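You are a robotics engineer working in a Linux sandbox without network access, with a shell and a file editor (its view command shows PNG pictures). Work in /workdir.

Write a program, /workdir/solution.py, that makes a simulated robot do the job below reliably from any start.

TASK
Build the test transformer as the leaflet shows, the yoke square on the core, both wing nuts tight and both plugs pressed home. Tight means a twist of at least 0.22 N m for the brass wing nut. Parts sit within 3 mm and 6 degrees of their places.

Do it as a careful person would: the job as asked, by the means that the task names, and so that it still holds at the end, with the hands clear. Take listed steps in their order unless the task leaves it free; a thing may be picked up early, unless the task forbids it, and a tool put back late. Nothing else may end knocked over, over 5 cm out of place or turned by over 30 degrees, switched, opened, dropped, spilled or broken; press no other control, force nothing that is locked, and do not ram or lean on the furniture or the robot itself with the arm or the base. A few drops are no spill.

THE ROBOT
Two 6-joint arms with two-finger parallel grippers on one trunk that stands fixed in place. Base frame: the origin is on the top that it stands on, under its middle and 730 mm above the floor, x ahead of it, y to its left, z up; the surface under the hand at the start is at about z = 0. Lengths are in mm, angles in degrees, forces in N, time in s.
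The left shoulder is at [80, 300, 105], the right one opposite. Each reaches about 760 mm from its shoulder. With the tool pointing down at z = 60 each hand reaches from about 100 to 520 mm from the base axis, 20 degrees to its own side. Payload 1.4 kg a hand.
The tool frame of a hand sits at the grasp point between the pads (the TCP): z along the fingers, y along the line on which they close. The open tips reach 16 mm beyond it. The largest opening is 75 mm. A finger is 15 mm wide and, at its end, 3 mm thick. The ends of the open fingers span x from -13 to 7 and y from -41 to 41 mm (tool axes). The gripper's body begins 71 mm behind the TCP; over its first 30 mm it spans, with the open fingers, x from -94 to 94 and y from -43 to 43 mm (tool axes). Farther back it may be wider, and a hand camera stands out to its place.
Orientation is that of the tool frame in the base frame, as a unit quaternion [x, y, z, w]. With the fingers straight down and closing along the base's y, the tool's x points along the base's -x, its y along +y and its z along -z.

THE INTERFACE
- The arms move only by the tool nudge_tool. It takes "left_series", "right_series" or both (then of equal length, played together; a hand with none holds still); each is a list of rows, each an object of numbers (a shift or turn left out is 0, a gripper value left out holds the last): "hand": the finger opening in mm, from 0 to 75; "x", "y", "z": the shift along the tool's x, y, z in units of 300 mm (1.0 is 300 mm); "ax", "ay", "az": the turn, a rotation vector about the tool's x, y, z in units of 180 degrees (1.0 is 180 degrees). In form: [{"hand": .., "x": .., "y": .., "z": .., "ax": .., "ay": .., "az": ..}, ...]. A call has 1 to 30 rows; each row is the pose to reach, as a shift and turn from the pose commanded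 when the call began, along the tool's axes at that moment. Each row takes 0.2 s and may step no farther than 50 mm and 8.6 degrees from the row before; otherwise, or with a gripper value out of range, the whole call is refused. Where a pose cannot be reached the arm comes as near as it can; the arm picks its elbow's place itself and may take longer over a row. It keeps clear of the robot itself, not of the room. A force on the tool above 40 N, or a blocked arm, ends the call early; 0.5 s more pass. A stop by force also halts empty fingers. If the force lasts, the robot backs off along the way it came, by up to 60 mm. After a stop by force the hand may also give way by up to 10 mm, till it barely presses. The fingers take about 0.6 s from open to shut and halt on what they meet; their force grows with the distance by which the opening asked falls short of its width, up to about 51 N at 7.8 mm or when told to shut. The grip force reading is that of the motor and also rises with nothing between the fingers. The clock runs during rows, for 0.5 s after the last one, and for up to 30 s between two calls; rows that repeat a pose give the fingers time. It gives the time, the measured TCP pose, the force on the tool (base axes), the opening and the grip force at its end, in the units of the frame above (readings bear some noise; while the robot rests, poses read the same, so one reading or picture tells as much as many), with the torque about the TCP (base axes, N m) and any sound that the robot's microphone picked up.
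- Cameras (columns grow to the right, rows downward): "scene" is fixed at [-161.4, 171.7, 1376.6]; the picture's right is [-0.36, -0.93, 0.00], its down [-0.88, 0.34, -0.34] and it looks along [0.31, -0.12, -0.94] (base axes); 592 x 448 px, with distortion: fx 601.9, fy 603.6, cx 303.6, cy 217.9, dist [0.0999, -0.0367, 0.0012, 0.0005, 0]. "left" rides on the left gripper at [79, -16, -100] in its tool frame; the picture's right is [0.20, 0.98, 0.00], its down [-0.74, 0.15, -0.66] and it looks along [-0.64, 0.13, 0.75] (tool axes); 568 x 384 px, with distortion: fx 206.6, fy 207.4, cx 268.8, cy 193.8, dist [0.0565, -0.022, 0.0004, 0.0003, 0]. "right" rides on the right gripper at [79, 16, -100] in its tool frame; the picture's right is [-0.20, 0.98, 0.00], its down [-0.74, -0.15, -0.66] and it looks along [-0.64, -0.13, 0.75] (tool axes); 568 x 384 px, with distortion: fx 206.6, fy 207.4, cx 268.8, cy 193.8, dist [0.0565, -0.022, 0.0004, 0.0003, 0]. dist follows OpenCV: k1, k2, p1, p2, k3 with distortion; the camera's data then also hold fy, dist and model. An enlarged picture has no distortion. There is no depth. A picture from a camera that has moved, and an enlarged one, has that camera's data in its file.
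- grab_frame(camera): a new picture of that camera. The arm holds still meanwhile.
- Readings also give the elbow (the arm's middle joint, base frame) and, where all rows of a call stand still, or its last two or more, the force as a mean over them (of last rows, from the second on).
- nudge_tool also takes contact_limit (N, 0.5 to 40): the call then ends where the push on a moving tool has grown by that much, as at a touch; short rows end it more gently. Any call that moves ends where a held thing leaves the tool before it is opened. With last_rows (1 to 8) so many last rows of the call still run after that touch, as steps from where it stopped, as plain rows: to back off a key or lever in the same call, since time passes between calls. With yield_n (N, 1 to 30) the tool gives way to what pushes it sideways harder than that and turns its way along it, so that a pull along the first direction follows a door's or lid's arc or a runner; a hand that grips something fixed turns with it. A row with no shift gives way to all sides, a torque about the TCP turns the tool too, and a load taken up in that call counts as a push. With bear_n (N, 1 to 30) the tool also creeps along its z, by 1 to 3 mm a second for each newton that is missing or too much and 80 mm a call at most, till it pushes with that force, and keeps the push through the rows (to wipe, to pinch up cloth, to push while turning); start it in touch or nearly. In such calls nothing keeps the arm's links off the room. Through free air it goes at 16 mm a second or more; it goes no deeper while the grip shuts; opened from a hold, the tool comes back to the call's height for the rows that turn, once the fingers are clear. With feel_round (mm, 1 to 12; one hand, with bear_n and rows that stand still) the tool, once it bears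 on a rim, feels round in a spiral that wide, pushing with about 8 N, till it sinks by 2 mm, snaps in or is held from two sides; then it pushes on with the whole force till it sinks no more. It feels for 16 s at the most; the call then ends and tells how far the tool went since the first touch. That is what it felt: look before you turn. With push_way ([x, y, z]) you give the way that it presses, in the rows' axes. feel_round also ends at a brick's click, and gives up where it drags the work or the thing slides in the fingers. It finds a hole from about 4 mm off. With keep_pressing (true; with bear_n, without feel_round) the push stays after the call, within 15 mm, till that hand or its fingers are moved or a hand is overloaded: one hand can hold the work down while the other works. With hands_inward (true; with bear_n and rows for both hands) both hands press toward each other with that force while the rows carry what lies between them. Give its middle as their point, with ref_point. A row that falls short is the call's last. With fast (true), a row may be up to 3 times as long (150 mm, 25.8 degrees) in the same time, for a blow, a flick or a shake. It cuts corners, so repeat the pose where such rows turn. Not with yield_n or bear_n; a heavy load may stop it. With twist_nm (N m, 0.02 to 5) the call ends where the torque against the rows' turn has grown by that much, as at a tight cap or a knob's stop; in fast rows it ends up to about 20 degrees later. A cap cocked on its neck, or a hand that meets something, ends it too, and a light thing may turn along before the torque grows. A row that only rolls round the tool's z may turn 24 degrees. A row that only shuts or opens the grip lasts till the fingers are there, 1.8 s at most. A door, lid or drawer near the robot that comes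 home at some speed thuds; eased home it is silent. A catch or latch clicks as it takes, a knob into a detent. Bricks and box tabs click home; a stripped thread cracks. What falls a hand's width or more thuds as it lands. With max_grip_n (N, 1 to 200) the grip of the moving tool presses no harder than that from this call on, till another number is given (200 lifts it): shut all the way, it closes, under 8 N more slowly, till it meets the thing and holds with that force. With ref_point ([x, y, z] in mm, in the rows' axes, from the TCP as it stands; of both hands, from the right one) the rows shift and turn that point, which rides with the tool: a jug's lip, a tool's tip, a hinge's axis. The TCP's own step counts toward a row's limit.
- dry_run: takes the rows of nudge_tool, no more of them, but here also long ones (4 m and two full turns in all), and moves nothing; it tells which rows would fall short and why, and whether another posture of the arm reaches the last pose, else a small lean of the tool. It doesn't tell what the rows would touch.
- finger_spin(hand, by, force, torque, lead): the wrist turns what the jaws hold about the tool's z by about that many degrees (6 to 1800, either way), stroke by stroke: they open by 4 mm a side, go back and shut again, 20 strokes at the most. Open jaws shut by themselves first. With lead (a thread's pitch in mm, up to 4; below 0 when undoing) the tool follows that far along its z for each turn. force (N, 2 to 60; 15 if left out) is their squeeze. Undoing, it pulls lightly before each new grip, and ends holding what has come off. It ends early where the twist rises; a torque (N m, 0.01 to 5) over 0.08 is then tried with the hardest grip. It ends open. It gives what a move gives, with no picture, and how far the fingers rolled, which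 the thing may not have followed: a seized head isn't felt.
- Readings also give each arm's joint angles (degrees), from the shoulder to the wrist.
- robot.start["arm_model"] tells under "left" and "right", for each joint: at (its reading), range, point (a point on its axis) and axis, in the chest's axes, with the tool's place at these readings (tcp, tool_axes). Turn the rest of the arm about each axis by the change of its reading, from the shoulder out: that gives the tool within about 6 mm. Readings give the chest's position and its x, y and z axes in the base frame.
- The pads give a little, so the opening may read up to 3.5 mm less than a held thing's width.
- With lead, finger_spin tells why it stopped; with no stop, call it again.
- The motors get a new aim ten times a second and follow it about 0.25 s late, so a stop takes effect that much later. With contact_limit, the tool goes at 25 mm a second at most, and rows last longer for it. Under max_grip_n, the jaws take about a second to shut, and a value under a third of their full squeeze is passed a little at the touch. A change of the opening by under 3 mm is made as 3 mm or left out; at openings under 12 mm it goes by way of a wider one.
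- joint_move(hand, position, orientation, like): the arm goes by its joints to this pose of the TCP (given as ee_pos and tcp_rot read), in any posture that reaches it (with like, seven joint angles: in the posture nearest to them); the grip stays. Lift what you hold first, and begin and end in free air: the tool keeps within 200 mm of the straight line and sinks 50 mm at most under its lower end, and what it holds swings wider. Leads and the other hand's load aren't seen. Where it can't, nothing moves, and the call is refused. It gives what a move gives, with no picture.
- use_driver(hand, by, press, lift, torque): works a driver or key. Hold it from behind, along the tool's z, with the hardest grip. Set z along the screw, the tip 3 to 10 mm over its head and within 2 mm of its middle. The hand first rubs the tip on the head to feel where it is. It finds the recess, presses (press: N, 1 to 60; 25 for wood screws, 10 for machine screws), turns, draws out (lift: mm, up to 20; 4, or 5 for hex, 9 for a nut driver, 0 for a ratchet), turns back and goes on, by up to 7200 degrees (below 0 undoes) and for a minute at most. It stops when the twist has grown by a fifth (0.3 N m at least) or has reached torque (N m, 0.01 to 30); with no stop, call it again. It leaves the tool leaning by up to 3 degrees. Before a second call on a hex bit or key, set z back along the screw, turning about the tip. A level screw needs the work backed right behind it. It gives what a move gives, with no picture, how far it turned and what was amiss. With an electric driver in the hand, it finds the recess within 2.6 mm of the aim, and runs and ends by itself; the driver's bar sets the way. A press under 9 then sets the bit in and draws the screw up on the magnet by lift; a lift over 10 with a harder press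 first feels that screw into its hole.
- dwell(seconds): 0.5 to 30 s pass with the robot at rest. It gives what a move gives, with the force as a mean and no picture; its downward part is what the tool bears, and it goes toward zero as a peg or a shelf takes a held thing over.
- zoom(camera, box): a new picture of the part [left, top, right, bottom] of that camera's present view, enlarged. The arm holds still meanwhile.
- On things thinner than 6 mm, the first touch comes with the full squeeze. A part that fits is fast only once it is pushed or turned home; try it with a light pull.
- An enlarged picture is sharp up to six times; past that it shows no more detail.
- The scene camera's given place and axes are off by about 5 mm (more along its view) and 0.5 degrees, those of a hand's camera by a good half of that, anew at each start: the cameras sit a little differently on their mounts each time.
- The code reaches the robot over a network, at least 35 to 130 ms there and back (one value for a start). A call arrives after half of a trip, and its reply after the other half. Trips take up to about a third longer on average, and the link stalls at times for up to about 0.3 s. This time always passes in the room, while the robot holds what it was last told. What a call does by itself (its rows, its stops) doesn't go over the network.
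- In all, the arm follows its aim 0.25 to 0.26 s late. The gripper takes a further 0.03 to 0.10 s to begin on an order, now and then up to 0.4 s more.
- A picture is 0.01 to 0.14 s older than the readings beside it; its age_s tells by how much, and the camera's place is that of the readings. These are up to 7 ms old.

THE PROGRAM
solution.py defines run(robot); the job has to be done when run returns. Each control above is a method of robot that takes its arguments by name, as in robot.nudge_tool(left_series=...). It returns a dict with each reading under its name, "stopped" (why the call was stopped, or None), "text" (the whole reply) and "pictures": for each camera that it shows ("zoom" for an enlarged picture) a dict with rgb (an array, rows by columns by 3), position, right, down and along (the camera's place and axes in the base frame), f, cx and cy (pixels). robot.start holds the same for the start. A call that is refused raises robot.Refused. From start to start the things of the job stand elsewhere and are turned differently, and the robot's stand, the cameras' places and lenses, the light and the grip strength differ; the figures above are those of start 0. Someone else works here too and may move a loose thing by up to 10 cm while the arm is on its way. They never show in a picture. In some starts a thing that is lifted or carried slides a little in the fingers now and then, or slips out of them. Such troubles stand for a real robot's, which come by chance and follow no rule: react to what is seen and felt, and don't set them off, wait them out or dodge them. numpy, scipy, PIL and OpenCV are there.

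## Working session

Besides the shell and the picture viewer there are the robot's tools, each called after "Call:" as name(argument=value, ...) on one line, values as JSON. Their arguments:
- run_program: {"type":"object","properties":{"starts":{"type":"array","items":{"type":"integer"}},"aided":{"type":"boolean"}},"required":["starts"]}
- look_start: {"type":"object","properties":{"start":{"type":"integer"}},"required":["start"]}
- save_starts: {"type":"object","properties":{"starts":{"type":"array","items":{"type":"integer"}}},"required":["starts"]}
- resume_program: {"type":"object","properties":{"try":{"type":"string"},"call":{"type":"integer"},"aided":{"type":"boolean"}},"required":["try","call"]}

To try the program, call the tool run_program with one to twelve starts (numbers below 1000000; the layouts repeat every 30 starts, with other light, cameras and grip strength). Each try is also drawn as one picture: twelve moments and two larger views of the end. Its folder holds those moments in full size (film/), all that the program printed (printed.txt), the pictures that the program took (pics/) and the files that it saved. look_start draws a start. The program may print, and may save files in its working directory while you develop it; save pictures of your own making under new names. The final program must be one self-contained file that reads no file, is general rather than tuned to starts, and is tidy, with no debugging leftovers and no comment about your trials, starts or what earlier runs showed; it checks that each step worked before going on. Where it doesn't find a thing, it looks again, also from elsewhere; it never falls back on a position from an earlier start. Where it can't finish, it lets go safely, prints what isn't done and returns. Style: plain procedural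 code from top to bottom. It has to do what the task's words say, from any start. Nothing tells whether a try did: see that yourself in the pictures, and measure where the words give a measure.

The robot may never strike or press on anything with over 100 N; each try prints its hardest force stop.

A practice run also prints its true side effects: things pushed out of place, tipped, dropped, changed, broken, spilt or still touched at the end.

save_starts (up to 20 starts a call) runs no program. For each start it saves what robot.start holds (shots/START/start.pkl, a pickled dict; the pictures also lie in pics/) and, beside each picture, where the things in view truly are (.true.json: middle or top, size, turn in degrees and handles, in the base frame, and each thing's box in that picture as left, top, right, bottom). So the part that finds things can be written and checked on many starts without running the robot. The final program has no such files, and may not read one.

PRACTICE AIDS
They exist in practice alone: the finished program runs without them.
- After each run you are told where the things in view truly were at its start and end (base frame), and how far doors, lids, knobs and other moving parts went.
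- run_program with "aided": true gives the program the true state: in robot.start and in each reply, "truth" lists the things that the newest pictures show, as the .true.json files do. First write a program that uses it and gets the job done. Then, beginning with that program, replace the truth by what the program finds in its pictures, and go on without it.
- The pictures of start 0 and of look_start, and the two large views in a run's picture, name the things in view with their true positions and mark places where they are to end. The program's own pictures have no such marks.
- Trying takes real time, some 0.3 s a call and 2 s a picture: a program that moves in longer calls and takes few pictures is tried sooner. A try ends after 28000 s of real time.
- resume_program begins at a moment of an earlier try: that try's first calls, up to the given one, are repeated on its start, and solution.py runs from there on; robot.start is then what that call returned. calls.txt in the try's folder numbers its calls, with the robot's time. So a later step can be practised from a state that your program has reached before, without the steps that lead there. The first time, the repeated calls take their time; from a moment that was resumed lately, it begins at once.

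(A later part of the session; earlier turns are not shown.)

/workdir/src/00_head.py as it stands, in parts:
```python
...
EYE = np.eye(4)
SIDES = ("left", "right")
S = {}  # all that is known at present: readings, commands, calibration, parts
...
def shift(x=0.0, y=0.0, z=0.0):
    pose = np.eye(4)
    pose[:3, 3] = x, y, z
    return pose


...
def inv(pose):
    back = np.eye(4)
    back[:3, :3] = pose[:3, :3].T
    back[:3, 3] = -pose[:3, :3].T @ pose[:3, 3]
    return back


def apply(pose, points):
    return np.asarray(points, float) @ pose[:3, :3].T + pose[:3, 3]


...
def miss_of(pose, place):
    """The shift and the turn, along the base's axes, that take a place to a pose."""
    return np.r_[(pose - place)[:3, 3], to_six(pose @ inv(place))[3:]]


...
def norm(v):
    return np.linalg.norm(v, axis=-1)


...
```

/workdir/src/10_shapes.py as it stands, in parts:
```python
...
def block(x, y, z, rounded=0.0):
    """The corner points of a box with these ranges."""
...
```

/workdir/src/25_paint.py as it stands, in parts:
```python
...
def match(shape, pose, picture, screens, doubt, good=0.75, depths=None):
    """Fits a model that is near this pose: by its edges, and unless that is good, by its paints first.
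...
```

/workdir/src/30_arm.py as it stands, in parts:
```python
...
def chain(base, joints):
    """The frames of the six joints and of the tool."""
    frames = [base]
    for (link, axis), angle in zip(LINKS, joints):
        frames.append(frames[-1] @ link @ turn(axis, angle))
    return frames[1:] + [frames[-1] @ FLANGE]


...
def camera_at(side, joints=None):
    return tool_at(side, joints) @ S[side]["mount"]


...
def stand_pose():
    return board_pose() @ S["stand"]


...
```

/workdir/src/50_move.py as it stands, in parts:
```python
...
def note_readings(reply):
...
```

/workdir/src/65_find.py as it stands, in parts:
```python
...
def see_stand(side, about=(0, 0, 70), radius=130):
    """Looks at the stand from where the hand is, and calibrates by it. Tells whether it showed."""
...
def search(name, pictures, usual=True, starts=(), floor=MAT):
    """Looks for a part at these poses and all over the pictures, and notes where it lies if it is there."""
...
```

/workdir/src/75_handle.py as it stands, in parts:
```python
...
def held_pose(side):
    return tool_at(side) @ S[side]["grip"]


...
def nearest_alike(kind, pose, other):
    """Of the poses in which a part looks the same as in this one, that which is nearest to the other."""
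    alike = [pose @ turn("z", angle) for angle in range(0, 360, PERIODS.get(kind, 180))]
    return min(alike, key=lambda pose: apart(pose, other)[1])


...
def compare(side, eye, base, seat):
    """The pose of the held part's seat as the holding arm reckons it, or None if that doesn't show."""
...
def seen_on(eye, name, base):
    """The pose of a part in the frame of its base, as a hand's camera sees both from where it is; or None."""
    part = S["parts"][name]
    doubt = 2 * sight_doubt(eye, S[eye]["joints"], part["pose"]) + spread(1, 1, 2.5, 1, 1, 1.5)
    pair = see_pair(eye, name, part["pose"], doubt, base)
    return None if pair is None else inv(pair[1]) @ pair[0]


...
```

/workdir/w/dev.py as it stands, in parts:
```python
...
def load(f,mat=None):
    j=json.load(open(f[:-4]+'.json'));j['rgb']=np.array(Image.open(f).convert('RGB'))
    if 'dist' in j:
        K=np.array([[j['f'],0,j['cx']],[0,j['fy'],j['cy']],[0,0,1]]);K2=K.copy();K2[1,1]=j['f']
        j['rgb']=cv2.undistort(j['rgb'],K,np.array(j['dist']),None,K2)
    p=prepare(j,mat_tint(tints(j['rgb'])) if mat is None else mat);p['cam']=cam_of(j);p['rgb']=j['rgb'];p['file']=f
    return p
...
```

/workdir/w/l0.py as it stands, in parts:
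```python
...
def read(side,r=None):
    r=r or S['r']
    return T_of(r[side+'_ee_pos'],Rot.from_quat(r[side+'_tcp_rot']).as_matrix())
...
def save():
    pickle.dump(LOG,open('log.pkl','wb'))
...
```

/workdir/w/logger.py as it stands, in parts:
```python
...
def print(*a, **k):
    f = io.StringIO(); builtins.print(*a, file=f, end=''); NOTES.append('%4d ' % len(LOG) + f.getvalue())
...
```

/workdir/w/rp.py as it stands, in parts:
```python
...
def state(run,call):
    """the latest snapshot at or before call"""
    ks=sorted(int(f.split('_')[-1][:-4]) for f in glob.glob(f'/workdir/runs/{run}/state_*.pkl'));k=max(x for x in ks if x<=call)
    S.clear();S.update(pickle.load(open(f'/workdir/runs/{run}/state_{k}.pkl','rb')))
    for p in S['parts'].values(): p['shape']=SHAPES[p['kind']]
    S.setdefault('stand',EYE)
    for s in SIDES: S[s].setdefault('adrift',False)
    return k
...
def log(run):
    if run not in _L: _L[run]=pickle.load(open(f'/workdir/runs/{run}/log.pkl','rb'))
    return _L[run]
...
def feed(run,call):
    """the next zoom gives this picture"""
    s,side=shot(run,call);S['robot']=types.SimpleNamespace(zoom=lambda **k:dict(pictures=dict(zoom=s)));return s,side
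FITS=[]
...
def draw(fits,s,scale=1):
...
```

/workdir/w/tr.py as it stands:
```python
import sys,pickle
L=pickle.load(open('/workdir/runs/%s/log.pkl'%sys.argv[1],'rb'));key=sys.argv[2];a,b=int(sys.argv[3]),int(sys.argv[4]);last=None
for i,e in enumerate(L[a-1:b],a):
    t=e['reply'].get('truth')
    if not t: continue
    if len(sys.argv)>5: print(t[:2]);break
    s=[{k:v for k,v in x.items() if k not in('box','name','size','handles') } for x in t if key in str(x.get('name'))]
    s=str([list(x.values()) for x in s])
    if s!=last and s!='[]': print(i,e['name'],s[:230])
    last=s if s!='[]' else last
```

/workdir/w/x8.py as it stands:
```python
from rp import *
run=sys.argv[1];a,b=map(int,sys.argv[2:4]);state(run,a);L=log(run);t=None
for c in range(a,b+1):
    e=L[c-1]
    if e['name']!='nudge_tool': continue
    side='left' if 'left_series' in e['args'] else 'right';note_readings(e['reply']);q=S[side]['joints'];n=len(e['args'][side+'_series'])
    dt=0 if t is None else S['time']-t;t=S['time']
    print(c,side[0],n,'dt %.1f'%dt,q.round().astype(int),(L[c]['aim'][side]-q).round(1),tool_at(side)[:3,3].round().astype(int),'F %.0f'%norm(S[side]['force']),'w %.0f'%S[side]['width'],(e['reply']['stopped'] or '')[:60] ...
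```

```bash
cd /workdir && grep -v 'moved in\| pair \| dab \|SNAP\| see \| held \|sits\|stand met' runs/015_start15/notes.txt | sed -n '/DONE right spacer/,/DONE plate/p' | cut -c1-150 | head -50; grep -h 'STOPPED\|SETTLE\|ASTRAY' runs/015_start{3,4,7,11,12,13,16,18}/notes.txt | cut -c1-150
```

```text
  84  146.8 DONE right spacer
  84  146.8 PLAN red coil left False tilt 0 > 0 width 56 to [316.72 228.69  10.  ]
  90    at part [-1.16  0.53 -0.11 -0.07  0.04 -0.18] 0.1
  91    closed red coil 55.7 of 56
  96    borne 4.0 [0.03 0.89 2.46 0.21 0.09 0.14]
  99  196.6 PLAN red coil left True tilt 50 > 50 width 56 to [299.29  91.84  62.  ]
 105    at part [ 0.2   0.1   0.56  0.43 -0.01 -0.04] -0.2
 106    closed red coil 55.7 of 56
 125    borne 4.5 [-2.11 -0.07 -1.74  0.18  0.63 -0.09]
 129  239.0 DONE red coil
 129  239.0 PLAN blue coil right True tilt 30 > 30 width 56 to [299.26   7.49  62.  ]
 136    at part [-0.39 -0.09 -1.19 -0.25 -0.17 -0.16] 0.8
 137    closed blue coil 55.6 of 56
 141  267.2 WENT WRONG place blue coil
 141  267.2 FELL blue coil [321.64  53.6  232.75]
 143  269.6 SETTLE right True [ 0.03 -0.03 -0.05  0.05  0.03  0.04]
 146  276.2 FOLLOW STAND 0.8181818181818182 [-0.61  0.33  0.    0.    0.    0.07]
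 149  286.0 fallen blue coil met 0.48 like -0.00 seen 1.00 n 305
 152  297.7 fallen blue coil met 0.27 like 0.01 seen 1.00 n 398
 155  312.6 search blue coil met 0.95 like 0.88 seen 1.00 n 197
 155  312.6 PLAN blue coil right False tilt 20 > 20 width 56 to [ 209.28 -168.34   60.  ]
 162    at part [-0.01  0.26 -0.93 -0.29  0.26 -0.13] 0.9
 163    closed blue coil 55.3 of 56
 164  361.5 WENT WRONG pick blue coil
 164  361.5 FELL blue coil [403.82  24.38 114.95]
 166  364.7 SETTLE right True [-0.06 -0.02 -0.03  0.09  0.09 -0.04]
 169  370.4 search blue coil met 0.57 like 0.75 seen 1.00 n 252
 169  370.4 PLAN blue coil right False tilt 20 > 20 width 56 to [ 202.35 -156.34   10.  ]
 173    elsewhere (np.float64(7.642994177149091), np.float64(14.199882236582937))
 173  406.6 WENT WRONG pick blue coil
 176  430.2 PUSH blue coil [26.   45.03  0.  ]
 184  449.7 search blue coil met 0.95 like 0.85 seen 1.00 n 152
 184  449.7 PLAN blue coil left False tilt 10 > 10 width 56 to [188.46  21.61  60.  ]
 189    at part [ 3.77  2.87  4.08 -0.59  0.76  0.37] -4.7
 190    closed blue coil 55.7 of 56
 195    borne 4.0 [-2.65  4.24  2.61  0.42  0.82 -0.01]
 198  505.2 PLAN blue coil right False tilt 65 > 25 width 56 to [ 230.93 -172.84   38.  ]
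 204    at part [ 0.2  -0.12 -0.12 -0.02  0.22 -0.18] -0.1
 205    closed blue coil 55.7 of 56
 210    borne 4.0 [-0.16 -0.13  2.78  0.22  0.37 -0.09]
 213  564.4 PLAN blue coil right True tilt 35 > 55 width 56 to [299.46   7.56  62.  ]
 218    at part [ 0.05 -0.58 -0.29 -0.02 -0.05 -0.2 ] 0.2
 219    closed blue coil 55.7 of 56
 229    borne 4.5 [-0.92  0.99 -1.4   0.06  0.47  0.28]
 233  595.9 DONE blue coil
 233  595.9 PLAN plate left True tilt 15 > 15 width 48 to [299.54  49.91 112.  ]
 240    at part [-2.25  1.37  2.17 -0.67 -0.01  0.22] -1.5
 241    closed plate 47.0 of 48
 251    borne 1.7 [-0.94  0.83 -0.34  0.1  -0.13  0.05]
 255  630.6 DONE plate
 265  482.6 STOPPED stopped in row 8 (left hand): the held thing left the tool; the commanded pose is now the measured one
 268  485.3 SETTLE left True [-0.01  0.17 -0.22  0.15 -0.1   0.14]
 330  625.4 STOPPED stopped in row 13 (right hand): the held thing left the tool; the commanded pose is now the measured one
 333  628.0 SETTLE right True [ 0.07  0.08  0.09 -0.01  0.13  0.18]
 288  557.3 STOPPED stopped in row 8 (left hand): the held thing left the tool; the commanded pose is now the measured one
 291  559.8 SETTLE left True [ 0.02  0.12 -0.09 -0.01 -0.09  0.1 ]
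 342  649.4 STOPPED stopped in row 1 (left hand): the force on the tool passed its limit at 40 N (the readings are from after the stop); the commanded
 343  650.2 SETTLE left True [-0.01  0.01  0.08 -0.17 -0.05  0.01]
 405  793.7 STOPPED stopped in row 13 (right hand): the held thing left the tool; the commanded pose is now the measured one
 408  796.3 SETTLE right True [ 0.11 -0.05 -0.02  0.06  0.03  0.09]
 133  258.4 ASTRAY left [-0.25 -0.71  2.43 -1.33  0.2  -0.16]
 134  259.1 SETTLE left True [ 0.16 -2.76  2.66 -2.92 -0.56  0.01]
 297  570.7 STOPPED stopped in row 14 (left hand): the held thing left the tool; the commanded pose is now the measured one
 300  573.1 SETTLE left True [-0.02 -0.01  0.07 -0.02 -0.07  0.03]
 381  746.0 STOPPED stopped in row 15 (right hand): the held thing left the tool; the commanded pose is now the measured one
 384  748.5 SETTLE right True [-0.02 -0.34  0.47 -0.29  0.07 -0.03]
 308  609.5 STOPPED stopped in row 8 (left hand): the held thing left the tool; the commanded pose is now the measured one
 311  612.2 SETTLE left True [ 0.05  0.13 -0.06 -0.1  -0.09 -0.08]
 395  800.5 STOPPED stopped in row 11 (right hand): the held thing left the tool; the commanded pose is now the measured one
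 398  803.2 SETTLE right True [-0.13  0.02 -0.15  0.08  0.21  0.03]
 252  464.9 STOPPED stopped in row 9 (left hand): the held thing left the tool; the commanded pose is now the measured one
 255  467.3 SETTLE left True [-0.02 -0.04 -0.27  0.07 -0.01  0.09]
 316  603.8 STOPPED stopped in row 15 (right hand): the held thing left the tool; the commanded pose is now the measured one
 319  606.5 SETTLE right True [ 0.21  0.04  0.07 -0.13 -0.11  0.23]
 376  669.2 STOPPED stopped in row 8 (left hand): the held thing left the tool; the commanded pose is now the measured one
 379  672.1 SETTLE left True [ 0.1  -0.25  0.35 -0.26 -0.21  0.01]
 467  882.7 STOPPED stopped in row 14 (right hand): the held thing left the tool; the commanded pose is now the measured one
 470  885.5 SETTLE right True [ 0.15 -0.08 -0.07  0.14 -0.1   0.05]
 313  642.3 STOPPED stopped in row 13 (left hand): the held thing left the tool; the commanded pose is now the measured one
 316  645.2 SETTLE left True [-0.02  0.1  -0.13  0.04  0.08 -0.02]
 445  935.9 STOPPED stopped in row 14 (right hand): the held thing left the tool; the commanded pose is now the measured one
 448  938.5 SETTLE right True [-0.05  0.21 -0.45  0.21  0.17  0.14]
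 282  567.4 STOPPED stopped in row 9 (left hand): the held thing left the tool; the commanded pose is now the measured one
 285  569.9 SETTLE left True [-0.05 -0.01 -0.03 -0.05  0.12 -0.19]
 442  922.5 STOPPED stopped in row 14 (right hand): the held thing left the tool; the commanded pose is now the measured one
 445  925.1 SETTLE right True [ 0.25 -0.3   0.14 -0.   -0.29  0.08]
 594 1134.8 STOPPED stopped in row 2 (right hand): the force on the tool passed its limit at 41 N (the readings are from after the stop); the commande
 595 1135.6 SETTLE right True [ 0.04 -0.04  0.21 -0.11  0.05  0.05]
 607 1148.0 STOPPED stopped in row 3 (right hand): the force on the tool passed its limit at 40 N (the readings are from after the stop); the commande
 608 1148.8 SETTLE right True [ 0.01 -0.02  0.1   0.01  0.16 -0.2 ]
```

```bash
cd /workdir/w && python3 x8.py 015_start15 100 260 | grep ' l ' | cut -c1-150 | awk 'NR>8' | head -40; python3 - <<'E'
import pickle,re,collections,glob
C=collections.Counter()
for f in glob.glob('/workdir/runs/015_start*/log.pkl'):
    for i,e in enumerate(pickle.load(open(f,'rb'))):
        if e['name']=='nudge_tool':
            t=e['reply']['text'].split('\n')
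            for l in t:
                if not re.match(r'(left_|right_|chest|time|truth)',l): C[re.sub(r'[-\d.]+','#',l)[:230]]+=1
for k,v in C.most_common(14): print(v,k)
E
```

```text
115 l 8 dt 2.4 [-74 -16  39  51  48 113] [ 0.4  0.1  0.9 -2.8  2.   0.5] [273  91 172] F 6 w 56 
117 l 8 dt 2.4 [-74 -16  39  50  48 113] [ 0.6  0.1  0.9 -2.9  1.5  0.3] [274  91 173] F 6 w 56 
119 l 8 dt 2.4 [-74 -16  39  50  48 113] [ 0.3  0.2  0.5 -2.2  1.9  0.3] [273  92 172] F 5 w 56 
121 l 8 dt 2.4 [-74 -16  39  50  48 113] [ 0.5  0.2  0.8 -2.8  1.4  0.1] [274  91 173] F 8 w 56 
123 l 8 dt 2.4 [-74 -16  40  50  47 112] [ 0.2 -0.6 -0.  -1.5  2.2  0.4] [273  92 166] F 2 w 56 
125 l 8 dt 2.3 [-74 -12  49  37  47 112] [ 0.1  0.4  0.7 -0.1 -1.   0.3] [271  90 116] F 6 w 56 
126 l 1 dt 0.8 [-74 -12  49  37  47 112] [-0.1 -0.3  0.1  0.  -0.3  0.4] [272  91 116] F 2 w 56 
127 l 2 dt 1.2 [-74 -12  49  37  47 112] [ 0.  -0.2  0.   0.1 -0.2  0.4] [272  91 116] F 1 w 69 
128 l 7 dt 2.0 [-74 -17  34  56  47 113] [-0.1 -0.2 -0.5  0.5 -0.2 -0.2] [273  92 193] F 1 w 69 
130 l 30 dt 7.9 [ 35 -15  -5  80   0   0] [ 0.3  0.  -0.2  0.1 -0.4 -0.2] [261 442 272] F 2 w 69 
131 l 1 dt 0.8 [ 35 -15  -5  80   0   0] [ 0.4  0.  -0.2  0.1 -0.6 -0. ] [261 442 272] F 2 w 69 
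148 l 14 dt 3.5 [-39 -16 -22  82  -4   2] [ 0.5  0.2 -1.1  0.3 -0.2  0.2] [242 133 363] F 3 w 69 
150 l 14 dt 8.1 [ 35 -15  -5  80   0   0] [ 0.4 -0.1 -0.1  0.1 -0.3  0. ] [262 444 271] F 1 w 69 
154 l 30 dt 6.7 [-64   7   2  79  23  99] [-0.1  0.4 -0.8  0.2  0.2  0.2] [292  55 178] F 0 w 69 
156 l 30 dt 36.8 [ 35 -15  -5  80   0   0] [ 0.3 -0.1 -0.4  0.3 -0.6 -0.6] [260 443 274] F 4 w 69 
157 l 1 dt 0.9 [ 35 -15  -5  80   0   0] [ 0.2 -0.1 -0.4  0.3 -0.4 -0.5] [260 443 274] F 1 w 69 
183 l 28 dt 6.3 [-58  21 -15  83  23  97] [ 0.1  0.9 -2.2  0.8  0.4  0.2] [349  35 175] F 3 w 69 
185 l 25 dt 35.6 [-37  35 -31  79   6 -45] [ 0.3  1.1 -2.5  1.  -0.2 -0.2] [388  34 114] F 2 w 69 
187 l 5 dt 1.8 [-37  35 -22  71   7 -45] [ 0.1  0.7 -1.8  0.8  0.4 -0.4] [388  35  78] F 2 w 69 
189 l 5 dt 1.7 [-37  36 -18  67   7 -45] [ 0.   0.3 -1.   0.1  0.2 -0.4] [388  35  54] F 1 w 69 
190 l 4 dt 1.6 [-37  36 -18  66   7 -45] [-0.1  0.2 -1.   0.7  0.6 -0.3] [389  33  54] F 2 w 56 
191 l 5 dt 1.6 [-37  36 -27  76   7 -44] [ 0.2 -0.4 -2.4  0.8 -0.1 -0.1] [387  36  94] F 4 w 56 
193 l 26 dt 6.1 [-67   7  10  69  -8  53] [ 0.5  0.4 -2.   0.4  0.1  0.3] [186  28 106] F 3 w 56 
195 l 9 dt 2.5 [-66   9  20  58  -8  53] [ 0.2  1.2 -0.  -1.3  0.6 -0.3] [188  29  53] F 8 w 56 
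196 l 1 dt 0.8 [-66   9  20  57  -8  53] [ 0.2  0.5 -0.7  0.6 -0.1  0.1] [188  30  53] F 2 w 56 
197 l 2 dt 2.0 [-66   9  20  57  -8  53] [ 0.3  0.6 -0.8  0.7 -0.1  0.2] [187  29  53] F 1 w 69 
198 l 6 dt 1.8 [-66   7  10  70  -9  53] [ 0.3  0.2 -1.9  0.9 -0.   0.1] [186  33 109] F 1 w 69 
199 l 25 dt 34.6 [ 34 -15  -5  80   1   0] [ 0.9 -0.2 -0.9  0.6 -0.8 -0.5] [261 443 271] F 1 w 69 
236 l 11 dt 2.8 [ 24 -19  37  67  15 -64] [-0.3 -0.1 -0.  -0.  -0.2 -1.1] [232 382  91] F 2 w 61 
238 l 6 dt 2.0 [ 25 -17  45  57  15 -64] [-0.5 -0.1 -0.1  0.3 -0.6 -0.9] [233 388  49] F 2 w 61 
240 l 4 dt 1.5 [ 25 -15  48  53  15 -64] [-0.5 -0.3 -0.   0.2 -0.6 -0.9] [233 388  32] F 5 w 61 
241 l 4 dt 1.6 [ 25 -15  48  52  15 -64] [-0.3 -0.3 -0.1  0.3 -0.8 -0.7] [234 387  32] F 2 w 47 
242 l 5 dt 1.6 [ 25 -18  40  64  16 -64] [-0.2 -0.5 -0.8  0.8 -0.4 -0.7] [232 389  75] F 5 w 47 
244 l 30 dt 7.0 [-46  13  -5  72 -11  43] [ 0.1  0.6 -1.3  0.2 -0.  -0.2] [296  51 144] F 6 w 47 
245 l 2 dt 1.0 [-46  14  -5  73 -11  44] [ 0.1  0.3 -1.1 -0.  -0.  -0.2] [296  50 139] F 2 w 47 
249 l 8 dt 3.5 [-46  13   0  67 -11  43] [ 0.   0.1 -0.5  0.1  0.4 -0.3] [298  48 122] F 4 w 47 
251 l 3 dt 1.6 [-46  13   0  67 -11  43] [ 0.2  0.9 -0.4  0.4 -0.1 -0.1] [298  48 121] F 4 w 47 
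252 l 1 dt 0.8 [-46  12   0  66 -11  43] [ 0.1  0.6 -0.8  0.6 -0.1 -0.1] [298  49 122] F 10 w 47 
253 l 2 dt 1.4 [-46  12   0  66 -11  43] [ 0.3  0.6 -0.7  0.6 -0.2 -0.2] [298  48 122] F 0 w 55 
254 l 4 dt 1.4 [-46  13  -8  75 -11  43] [ 0.3  1.  -2.5  1.   0.1  0.1] [295  51 157] F 3 w 55 
2112 right joints allow a turn about the tool's z of: [#, #]
1549 left joints allow a turn about the tool's z of: [#, #]
198 stops so far: #, the hardest at # N
15 heard: snap
11 stopped in row # (right hand): the held thing left the tool; the commanded pose is now the measured one
10 stopped in row # (left hand): the held thing left the tool; the commanded pose is now the measured one
2 stopped in row # (right hand): the force on the tool passed its limit at # N (the readings are from after the stop); the commanded pose is now the measured one
1 stopped in row # (left hand): the force on the tool passed its limit at # N (the readings are from after the stop); the commanded pose is now the measured one
```

```bash
cd /workdir/w && cat > x9.py <<'E'
from rp import *
import re
for run in sys.argv[1:]:
    state(run,50);L=log(run);print(run);acc={s:[] for s in SIDES}
    def flush(tag):
        print('  ',' | '.join('%s n%d %s'%(s[0],len(acc[s]),np.percentile(acc[s],[50,90]).round(1) if acc[s] else '') for s in SIDES),tag)
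        for s in SIDES: acc[s].clear()
    for c in range(1,len(L)):
        e=L[c-1]
        if e['name']=='joint_move': flush('%d settle %s'%(c,e['args']['hand']))
        if e['name']!='nudge_tool': continue
        side='left' if 'left_series' in e['args'] else 'right';note_readings(e['reply'])
        if e['reply']['stopped']: continue
        if e['reply'][side+'_finger_force']<5 and len(e['args'][side+'_series'])>4 and not e['args'].get('fast'):
            acc[side].append(norm((chain(EYE,L[c]['aim'][side])[6]-chain(EYE,S[side]['joints'])[6])[:3,3]))
    flush('end')
E
python3 x9.py 015_start7 015_start15 015_start16 015_start3 015_start22
```

```text
015_start7
   l n25 [2.2 3.4] | r n15 [2.  2.9] 134 settle left
   l n15 [2.  4.4] | r n11 [2.1 3.9] 300 settle left
   l n1 [1.6 1.6] | r n8 [3.1 4.5] 384 settle right
   l n4 [3.6 4.8] | r n11 [2.8 8.4] end
015_start15
   l n23 [1.8 2.9] | r n17 [2.1 3.6] 143 settle right
   l n4 [2.7 4.1] | r n6 [2.6 3.8] 166 settle right
   l n31 [4.7 7.3] | r n21 [2.3 3.6] 416 settle left
   l n5 [2.4 3.7] | r n7 [2.1 2.4] 507 settle left
   l n1 [2.1 2.1] | r n10 [3.  3.8] 600 settle right
   l n10 [4.6 5.7] | r n9 [2.7 3.6] end
015_start16
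   l n36 [2.2 3.4] | r n39 [2.3 3.2] 316 settle left
   l n6 [3.  4.8] | r n17 [3.8 5.7] 448 settle right
   l n0  | r n9 [2.1 3.6] end
015_start3
   l n30 [1.9 3.2] | r n31 [2.2 3.3] 268 settle left
   l n1 [1.7 1.7] | r n4 [4.1 4.8] 333 settle right
   l n6 [4.7 5.7] | r n11 [2.3 5. ] end
015_start22
   l n17 [2.3 2.9] | r n15 [1.5 2.7] 96 settle left
   l n6 [ 2.9 14.8] | r n0  113 settle left
   l n10 [10.9 14.7] | r n7 [2.5 3.1] 147 settle left
   l n1 [43. 43.] | r n0  151 settle left
   l n1 [14.3 14.3] | r n0  154 settle left
   l n1 [13. 13.] | r n0  158 settle left
   l n1 [9. 9.] | r n0  162 settle left
   l n2 [ 7.7 10.1] | r n0  168 settle left
   l n1 [9.9 9.9] | r n6 [2.4 3.8] end
```

```bash
cd /workdir && for d in 11 4 15; do echo == $d; grep -v 'moved in\| pair \|SNAP\| see \| held \|stand met' runs/015_start$d/notes.txt | sed -n '/DONE plate/,/DONE yoke/p' | cut -c1-130 | tail -n +3; python3 w/tr.py 015_start$d 'iron yoke' 100 700 | cut -c1-70 | tail -7; done
```

```text
== 11
 174  346.4 PLAN yoke left True tilt 25 > 25 width 26 to [ 296.75 -105.33  120.  ]
 179    at part [ 0.51  0.21  0.2   0.35 -0.03 -0.  ] -0.4
 180    closed yoke 25.6 of 26
 187    dab 0 miss [-1.77 -0.16 12.99  0.33 -0.13 -0.24] height 13.3 entry 0
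 189    dab 1 miss [ 1.22  0.98 -0.43 -0.53  0.19  0.13] height 0.8 entry 0
 191    dab 2 miss [ 0.67 -1.14 -0.17 -0.2   0.12  0.28] height 0.2 entry 0
 193    dab 3 miss [ 0.04 -1.48 -0.2  -0.19 -0.5  -0.07] height 0.2 entry 0
 195    dab 4 miss [-0.71  0.76 -0.32  0.41  0.06 -0.16] height 0.6 entry 0
 196    borne 7.0 [-1.11  0.96 -1.37  0.08  0.08 -0.09]
 200    sits? yoke [-1.83  0.28 -1.23 -0.06  0.2   0.1 ]
 200  383.1 DONE yoke
183 nudge_tool [[[292.0, -101.0, 146.0], -90.0, 0, [133.0, 159.0]]]
188 nudge_tool [[[294.0, -101.0, 133.0], -90.0, 0, [120.0, 147.0]]]
190 nudge_tool [[[294.0, -102.0, 133.0], -90.0, 0, [120.0, 146.0]]]
192 nudge_tool [[[293.0, -102.0, 133.0], -90.0, 1, [120.0, 146.0]]]
194 nudge_tool [[[292.0, -101.0, 134.0], -90.0, 1, [120.0, 147.0]]]
196 nudge_tool [[[292.0, -101.0, 133.0], -90.0, 0, [120.0, 146.0]]]
361 nudge_tool [[[291.0, -101.0, 133.0], -90.0, 0, [120.0, 146.0]]]
== 4
 179  330.5 PLAN yoke left True tilt 20 > 20 width 26 to [352.99  -0.4  120.  ]
 184    at part [-0.03  0.03  0.04 -0.15 -0.04  0.24] -0.0
 185    closed yoke 25.7 of 26
 193    dab 0 miss [-1.66 -0.67 14.77 -0.33 -0.4   1.08] height 15.1 entry 0
 195    dab 1 miss [ 2.35  0.56 -0.3  -0.3  -0.68 -0.97] height 1.3 entry 0
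 197    dab 2 miss [ 0.09  0.58 -0.38 -0.41 -0.58 -0.1 ] height 2.4 entry 0
 198    borne 7.0 [-1.11  1.03 -0.82  0.16  0.18  0.02]
 202    sits? yoke [-1.72 -0.7  -0.46  0.8  -0.23  1.71]
 202  367.9 DONE yoke
186 nudge_tool [[[380.0, 335.0, 67.0], -86.0, 0, [54.0, 80.0]]]
188 nudge_tool [[[341.0, 3.0, 166.0], 90.0, 2, [151.0, 181.0]]]
189 nudge_tool [[[343.0, 1.0, 147.0], 90.0, 0, [134.0, 160.0]]]
194 nudge_tool [[[346.0, 0.0, 133.0], 89.0, 0, [120.0, 146.0]]]
196 nudge_tool [[[343.0, 0.0, 133.0], 90.0, 1, [120.0, 147.0]]]
198 nudge_tool [[[342.0, 0.0, 134.0], 90.0, 2, [120.0, 147.0]]]
200 nudge_tool [[[342.0, 0.0, 133.0], 90.0, 0, [120.0, 146.0]]]
== 15
 255  630.6 PLAN yoke left True tilt 15 > 15 width 26 to [299.55  49.92 120.  ]
 260    at part [-1.98  0.38  2.98 -0.13 -0.29  0.16] -2.4
 261    closed yoke 25.8 of 26
 269    dab 0 miss [-4.12  4.78  8.1   1.33  1.14  0.4 ] height 9.3 entry 0
 271    dab 1 miss [ 0.21  5.26 -0.67 -0.85  0.1  -0.8 ] height 1.8 entry 0
 273    dab 2 miss [-2.32 -3.85 -0.17  0.21  0.13  0.22] height 0.2 entry 0
 275    dab 3 miss [-2.33 -2.68 -0.09  0.09  0.16  0.24] height -0.9 entry 0
 277    dab 4 miss [ 0.25  1.64 -0.09 -0.11 -0.    0.07] height -0.7 entry 0
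 279    dab 5 miss [-0.53  2.3  -0.03  0.   -0.19  0.08] height -0.3 entry 0
 281    dab 6 miss [ 0.15  1.25 -0.02  0.01  0.09 -0.05] height -0.3 entry 0
 283    dab 7 miss [ 1.24  0.5  -0.45  0.55  0.23  0.06] height 0.5 entry 0
 285    dab 8 miss [ 0.07 -1.19 -0.03 -0.03 -0.1   0.15] height -0.1 entry 0
 286    borne 7.0 [-1.54  2.02 -0.53 -0.03  0.03 -0.03]
 290    sits? yoke [-1.28  1.77 -0.93  0.2  -0.21  0.09]
 290  679.6 DONE yoke
276 nudge_tool [[[295.0, 51.0, 133.0], 90.0, 1, [120.0, 147.0]]]
278 nudge_tool [[[294.0, 52.0, 133.0], 90.0, 1, [120.0, 146.0]]]
280 nudge_tool [[[295.0, 51.0, 133.0], 90.0, 1, [120.0, 147.0]]]
282 nudge_tool [[[295.0, 49.0, 134.0], 90.0, 1, [120.0, 147.0]]]
284 nudge_tool [[[295.0, 48.0, 133.0], 90.0, 1, [120.0, 147.0]]]
286 nudge_tool [[[292.0, 50.0, 133.0], 90.0, 1, [120.0, 147.0]]]
288 nudge_tool [[[292.0, 50.0, 133.0], 90.0, 0, [120.0, 146.0]]]
```

```bash
cd /workdir/w && cat > v11.py <<'E'
from rp import *
import dev,re
dev.note=lambda *a,**k:None
dev.print=lambda *a,**k:None
ims=[]
for d in (3,4,7,11,12,13,15,16,18):
    run='015_start%d'%d;txt=open('/workdir/runs/%s/notes.txt'%run).read();call=int(re.search(r'(\d+) +\S+ DONE yoke',txt).group(1))
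    state(run,call);L=log(run);S['parts']['yoke']['pose']=stand_pose()@shift(0,0,120)
    T={}
    for e in L[:call]:
        for t in e['reply'].get('truth',[]): T[t['name']]=t
    true=np.array(T['iron yoke']['centre'])-T['insulating plate']['centre']
    s,eye=feed(run,call);FITS.clear();seen=seen_on(eye,'yoke','stand');m=miss_of(nearest_alike('yoke',seen,shift(0,0,120)),shift(0,0,120))
    sight=(stand_pose()@seen-camera_at(eye))[:3,3];c=m[:3]-sight/sight[2]*m[2]
    print(d,eye,'true',true[:2],'est',m.round(1),'corr',c[:2].round(1),'sight',sight.round(),['%.2f/%d'%(f[1]['met'],f[1]['count']) for f in FITS],'stand off',miss_of(camera_at(eye)@FITS[-1][1]['pose'],stand_pose()).round(1))
    if d in (4,11): ims.append(cv2.resize(draw(FITS,s,2),(639,432),interpolation=cv2.INTER_AREA))
Image.fromarray(np.hstack(ims)).save('a.png')
E
python3 v11.py
```

```text
3 right true [-2. -1.] est [-0.2 -0.1 -0.9  0.4  0.   0.9] corr [-1.6 -1.4] sight [ 174.  170. -112.] ['0.81/213', '0.93/246'] stand off [-0.3  0.2  0.3 -0.2 -0.1  0.2]
4 right true [-3.  0.] est [-1.8 -0.8 -0.4  0.8 -0.2  1.7] corr [-2.5 -1.4] sight [ 175.  168. -113.] ['0.86/217', '0.87/238'] stand off [-0.1  0.9  0.4 -0.1 -0.1  0.1]
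7 right true [-2. -1.] est [-0.6 -0.3 -0.5 -0.  -0.   0.1] corr [-1.5 -1. ] sight [ 196.  143. -114.] ['0.81/234', '0.83/235'] stand off [ 1.1 -0.1  0.1 -0.1 -0.  -0.2]
11 right true [-3. -1.] est [-0.9  0.8 -0.8  0.2 -0.   0.6] corr [-2.1 -0.1] sight [ 195.  148. -117.] ['0.89/160', '0.85/252'] stand off [-0.7 -0.3 -1.6 -0.1  0.2 -0. ]
12 right true [0. 0.] est [ 1.2  0.7 -0.3 -0.  -0.2 -0.2] corr [0.8 0.4] sight [ 194.  127. -139.] ['0.79/205', '0.88/250'] stand off [-0.4  1.2 -0.1  0.1  0.   0.1]
13 right true [-2.  0.] est [-0.5  0.8 -0.7  0.1 -0.4 -0.1] corr [-1.3 -0.1] sight [ 166.  196. -156.] ['0.92/185', '0.90/248'] stand off [-0.7  0.9  0.4 -0.  -0.   0.2]
15 right true [-3.  0.] est [-1.4  1.7 -0.9  0.2 -0.2  0.1] corr [-2.4  0.5] sight [ 168.  203. -149.] ['0.88/141', '0.92/306'] stand off [-0.7  0.6  0.1 -0.  -0.   0.1]
16 right true [-1.  0.] est [ 0.3  0.4 -0.3 -0.1 -0.4  0.1] corr [-0.1 -0.1] sight [ 162.  182. -115.] ['0.87/207', '0.79/252'] stand off [-0.6  0.8  0.1 -0.1  0.   0.1]
18 right true [-1. -1.] est [ 0.3  0.4 -0.8  0.2  0.1  0.3] corr [-1.  -0.9] sight [ 179.  169. -113.] ['0.90/160', '0.91/276'] stand off [-0.2  0.7  0.3  0.1 -0.   0.1]
```

View /workdir/w/a.png

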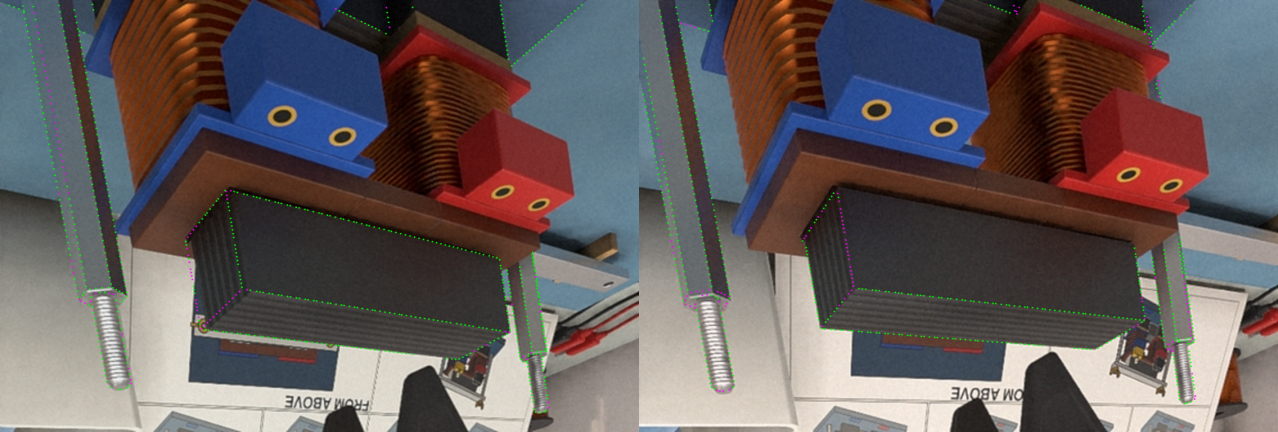

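```bash
cd /workdir/w && cat > v12.py <<'E'
from rp import *
import dev,re
dev.note=lambda *a,**k:None
dev.print=lambda *a,**k:None
E=[]
for d in (3,4,7,11,12,13,15,16,18):
    run='015_start%d'%d;txt=open('/workdir/runs/%s/notes.txt'%run).read();a=int(re.search(r'(\d+) SNAP over yoke',txt).group(1));b=int(re.search(r'(\d+) +\S+ DONE yoke',txt).group(1))
    state(run,a);L=log(run);side=[s for s in SIDES if S[s]['holds']][0];T={};n=0;out=[]
    seat=nearest_alike('yoke',shift(0,0,120),inv(stand_pose())@held_pose(side))
    for call,e in enumerate(L[:b-1],1):
        for t in e['reply'].get('truth',[]): T[t['name']]=t
        if call<=a or e['name']!='zoom': continue
        s,eye=feed(run,call);n+=1
        if n==1: see_stand(eye);continue
        place=compare(side,eye,'stand',seat)
        if n==2 or place is None: continue
        m=miss_of(held_pose(side),place);sight=(held_pose(side)-camera_at(eye))[:3,3]
        low=(apply(held_pose(side),block((-13,13),(-55,55),(0,0)))-apply(place,block((-13,13),(-55,55),(0,0))))[:,2].min()
        true=(np.array(T['iron yoke']['centre'])-T['insulating plate']['centre'])[:2]
        E.append(np.r_[m[:2]-true,m[2],(m[:3]-sight/sight[2]*m[2])[:2]-true,(m[:3]-sight/sight[2]*low)[:2]-true]);out.append(E[-1])
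    print(d,len(out),np.mean(out,0).round(1))
print(np.mean(E,0),np.std(E,0))
E
python3 v12.py
```

```text
3 4 [ 1.2  0.7 -0.2  0.9  0.4  0.4 -0.1]
4 2 [-1.3 -2.3  1.5  1.2  0.1  0.4 -0.7]
7 2 [1.3 0.7 0.1 1.5 0.9 1.  0.5]
11 4 [1.3 0.7 0.2 1.6 0.9 1.  0.5]
12 2 [ 1.3  0.4 -0.2  1.   0.2  0.6 -0. ]
13 2 [ 0.8  1.  -0.   0.8  1.   0.4  0.5]
15 8 [ 0.7  0.9 -0.2  0.5  0.6  0.2  0.3]
16 1 [ 0.8  0.7 -0.3  0.5  0.2  0.3  0.1]
18 2 [ 0.5  0.3  7.   1.9 -8.4  1.7 -8.4]
[ 0.79  0.5   0.57  1.   -0.07  0.59 -0.45] [0.75 0.92 2.69 0.64 3.44 0.59 3.29]
```

```bash
cd /workdir && wc -l src/* && cat mk.sh && cat /tmp/ed1.py | head -20 && cat src/50_move*
```

```text
   107 src/00_head.py
   124 src/10_shapes.py
    28 src/15_parts.py
   134 src/20_fit.py
   173 src/25_paint.py
   141 src/30_arm.py
   160 src/40_room.py
   149 src/50_move.py
    87 src/60_look.py
   295 src/65_find.py
   208 src/70_grips.py
   378 src/75_handle.py
   202 src/80_nuts.py
   111 src/90_build.py
  2297 total
#!/bin/bash
# mk.sh [experiment.py]: builds solution.py
cd /workdir
if [ -n "$1" ]; then cat src/*.py w/logger.py "$@" > solution.py; else cat src/*.py > solution.py; fi
python3 w/lint.py; wc -l solution.py
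import re
def sub(f,a,b,n=1):
    s=open('src/'+f).read()
    assert s.count(a)>=1,(f,a)
    assert n==0 or s.count(a)==n,(f,a,s.count(a))
    open('src/'+f,'w').write(s.replace(a,b))
# 1 match
sub('25_paint.py','''    """Fits a model that is near this pose: by its edges, and unless that is good, by its paints first."""
''','''    """Fits a model that is near this pose: by its edges, and unless that is good, by its paints first.

    A fit that could slide along the edges which it has met is also tried farther along them.
    """
''')
sub('25_paint.py','''    random, fits = np.random.default_rng(2), []
    for attempt''','''    random, fits = np.random.default_rng(2), []

    def fit_from(first, reaches=(8, 5, 3, 2)):
        return judge(refine(shape, first, [picture], screens, doubt, reaches, pose), shape, picture, depths)

    for attempt''')
# ---------------------------------------------------------------- moving
# The joints are springs with friction. So each aim leads the angles that are wanted: by
# what friction holds back, by the sag under the load, and by the force to be exerted.

STIFFNESS = np.array([80, 80, 80, 10, 10, 10])  # N m per radian
FRICTION = np.array([0.15, 0.26, 0.25, 0.22, 0.2, 0.18])  # degrees
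PARKED = {"left": np.array([35, -15, -5, 80, 0, 0.0]), "right": np.array([-35, -15, -5, 80, 0, 0.0])}
WEIGHTS = {"red coil": 3.0, "blue coil": 3.0, "yoke": 5.5, "bar": 0.8, "plate": 0.2}  # N


def note_readings(reply):
    S["time"], S["snapped"] = reply["time"], "heard: snap" in reply["text"]
    for side in SIDES:
        pose = shift(*reply[side + "_ee_pos"])
        pose[:3, :3] = Rotation.from_quat(reply[side + "_tcp_rot"]).as_matrix()
        S[side].update(joints=solve(SHOULDER[side], pose), reading=pose, angles=reply[side + "_joint angles"],
                       width=reply[side + "_grip_width"], force=np.array(reply[side + "_ft_force"]),
                       twist=reply[side + "_moment"][2])


def compliance(side, joints, point):
    """The matrix that takes a force (N) at a point, and a torque (N m), to the joints' give."""
    frames = true_chain(side, joints)
    axes = np.array([frame[:3, "xyz".index(axis)] for frame, (_, axis) in zip(frames, LINKS)])
    levers = (point - np.array([frame[:3, 3] for frame in frames[:6]])) / 1000
    return np.degrees(np.c_[np.cross(axes, levers), axes] / STIFFNESS[:, None])


def aim_for(side, joints, load=(0, 0, 0, 0, 0, 0), point=(0, 0, 14)):
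    """The aim that keeps these angles while a point of the tool's frame exerts a force and a torque."""
    arm, tool = S[side], tool_at(side, joints)
    aim = joints + arm["droop"] + compliance(side, joints, apply(tool, point)) @ load
    if arm["holds"] in WEIGHTS:
        middle = apply(tool @ arm["grip"], S["parts"][arm["holds"]]["shape"]["corners"].mean(0))
        aim += compliance(side, joints, middle)[:, 2] * WEIGHTS[arm["holds"]]
    return aim


def settle(side):
    """Commands the pose that the arm has: rows count from the last command, and a stop leaves that unknown."""
    arm = S[side]
    aim = np.clip(aim_for(side, arm["joints"]), LOWEST, HIGHEST)
    pose = chain(SHOULDER[side], aim)[6]
    with suppress(S["robot"].Refused):
        note_readings(S["robot"].joint_move(hand=side, position=pose[:3, 3].tolist(), like=list(arm["angles"]),
                                            orientation=Rotation.from_matrix(pose[:3, :3]).as_quat().tolist()))
        arm.update(aim=aim, adrift=False)
    note("SETTLE", side, not arm["adrift"], aim - arm["joints"])


def send(side, aims, opening=None, fast=False):
    """Plays joint aims as rows, with one opening or one for each. Tells why the robot stopped early, if it did."""
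    arm, steps, aims = S[side], [], np.clip(aims, LOWEST - 1.5, HIGHEST + 1.5)
    for before, aim, hand in zip([arm["aim"], *aims], aims, np.broadcast_to(opening, len(aims))):
        count = 1 + int(strides(before, aim, 47, 25 if fast else 8.2))
        steps += [(step, hand) for step in np.linspace(before, aim, count + 1)[1:]]
    for first in range(0, len(steps), 30):
        back, rows = inv(chain(EYE, arm["aim"])[6]), []
        for aim, hand in steps[first:first + 30]:
            six = to_six(back @ chain(EYE, aim)[6]) / (300, 300, 300, 180, 180, 180)
            rows.append(dict(zip(("x", "y", "z", "ax", "ay", "az"), six.tolist())))
            if hand is not None:
                rows[-1]["hand"] = arm["opening"] = float(hand)
        reply = S["robot"].nudge_tool(**{side + "_series": rows}, **({"fast": True} if fast else {}))
        note_readings(reply)
        arm["aim"] = aim
        if reply["stopped"] or "out of reach" in reply["text"]:
            note("STOPPED " + (reply["stopped"] or "out of reach"))
            arm.update(aim=arm["joints"], adrift=True)
            return reply["stopped"] or "out of reach"
    return None


def play(side, path, opening=None, loads=None, point=(0, 0, 14), fast=False):
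    """Leads the arm through these joint angles, with a load to exert at each if there is any."""
    arm, rubbing, aims = S[side], np.zeros(6), []
    if leeway(side, np.array(path)).min() < min(leeway(side, arm["joints"]), 0) - 0.5:
        return "out of reach"
    if arm["adrift"]:
        settle(side)
    for k, (before, joints) in enumerate(zip([arm["joints"], *path], path)):
        rubbing = np.clip(rubbing + (joints - before) / 0.08, -1, 1)
        aims.append(aim_for(side, joints, np.zeros(6) if loads is None else loads[k], point) + FRICTION * rubbing)
    return send(side, aims, opening, fast)


def rows_along(way, millimetres=44.0, degrees=7.8):
    """Joint angles along a way, in steps no longer than that, which begin and end gently."""
    path, legs = [], list(zip(way, way[1:]))
    for k, (a, b) in enumerate(legs):
        length = strides(a, b, millimetres, degrees)
        head, tail = [0.5] * (k == 0), [0.5, 0.15] * (k == len(legs) - 1)
        steps = np.array(head + [1.0] * max(int(np.ceil(length - sum(head + tail))), not head + tail) + tail)
        path += [a + (b - a) * share for share in np.cumsum(steps) / steps.sum()]
    return path


def hinders(side, joints):
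    """Whether an arm is near where the other one would be at these joint angles."""
    other = other_side(side)
    return gaps(moving_balls(other), tool_at(other, joints)[None], arm_obstacles(side), 70)[0] < 60


def travel(side, goal, opening=None):
    """Takes the arm round all that is known to the goal's joint angles. Tells whether it got there."""
    arm, other = S[side], other_side(side)
    if leeway(side, goal) < 0:
        return False
    if parked(other) and hinders(other, goal):
        travel(other, PARKED[other] * (2.7, 1, 1, 1, 1, 1))
    way = find_way(side, goal, opening, 12) or find_way(side, goal, opening, 6)
    if way is None or play(side, rows_along([arm["joints"], *way], 32.0 if arm["holds"] else 44.0) + [goal], opening):
        return False
    if np.abs(goal - arm["joints"]).max() > 2.2:
        note("ASTRAY", side, goal - arm["joints"])
        arm["adrift"] = True
        return not play(side, rows_along([arm["joints"], goal])) and np.abs(goal - arm["joints"]).max() < 4
    arm["droop"] = arm["droop"] + 0.1 * np.clip(goal - arm["joints"], -0.6, 0.6)
    return True


def parked(side):
    return np.abs(S[side]["joints"] - PARKED[side]).max() < 3


def park(side):
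    return parked(side) or travel(side, PARKED[side])


def line(side, start, goal, step):
    """Joint angles that take the tool straight from one pose to another, and gently to rest."""
    distance, angle = apart(start, goal)
    count = int(max(distance / step, angle / 3.5)) + 1
    shares = [*(np.arange(1, count) / count), 1 - 0.25 / count, 1]
    return list(joints_for(side, np.array([between(start, goal, share) for share in shares])))


def glide(side, goal, step=10.0, opening=None):
    return play(side, line(side, tool_at(side), goal, step), opening)


def downward(newtons):
    return np.array([0, 0, -newtons, 0, 0, 0.0])


def open_to(side, opening, rows=3):
    return send(side, [S[side]["aim"]] * rows, opening)
```

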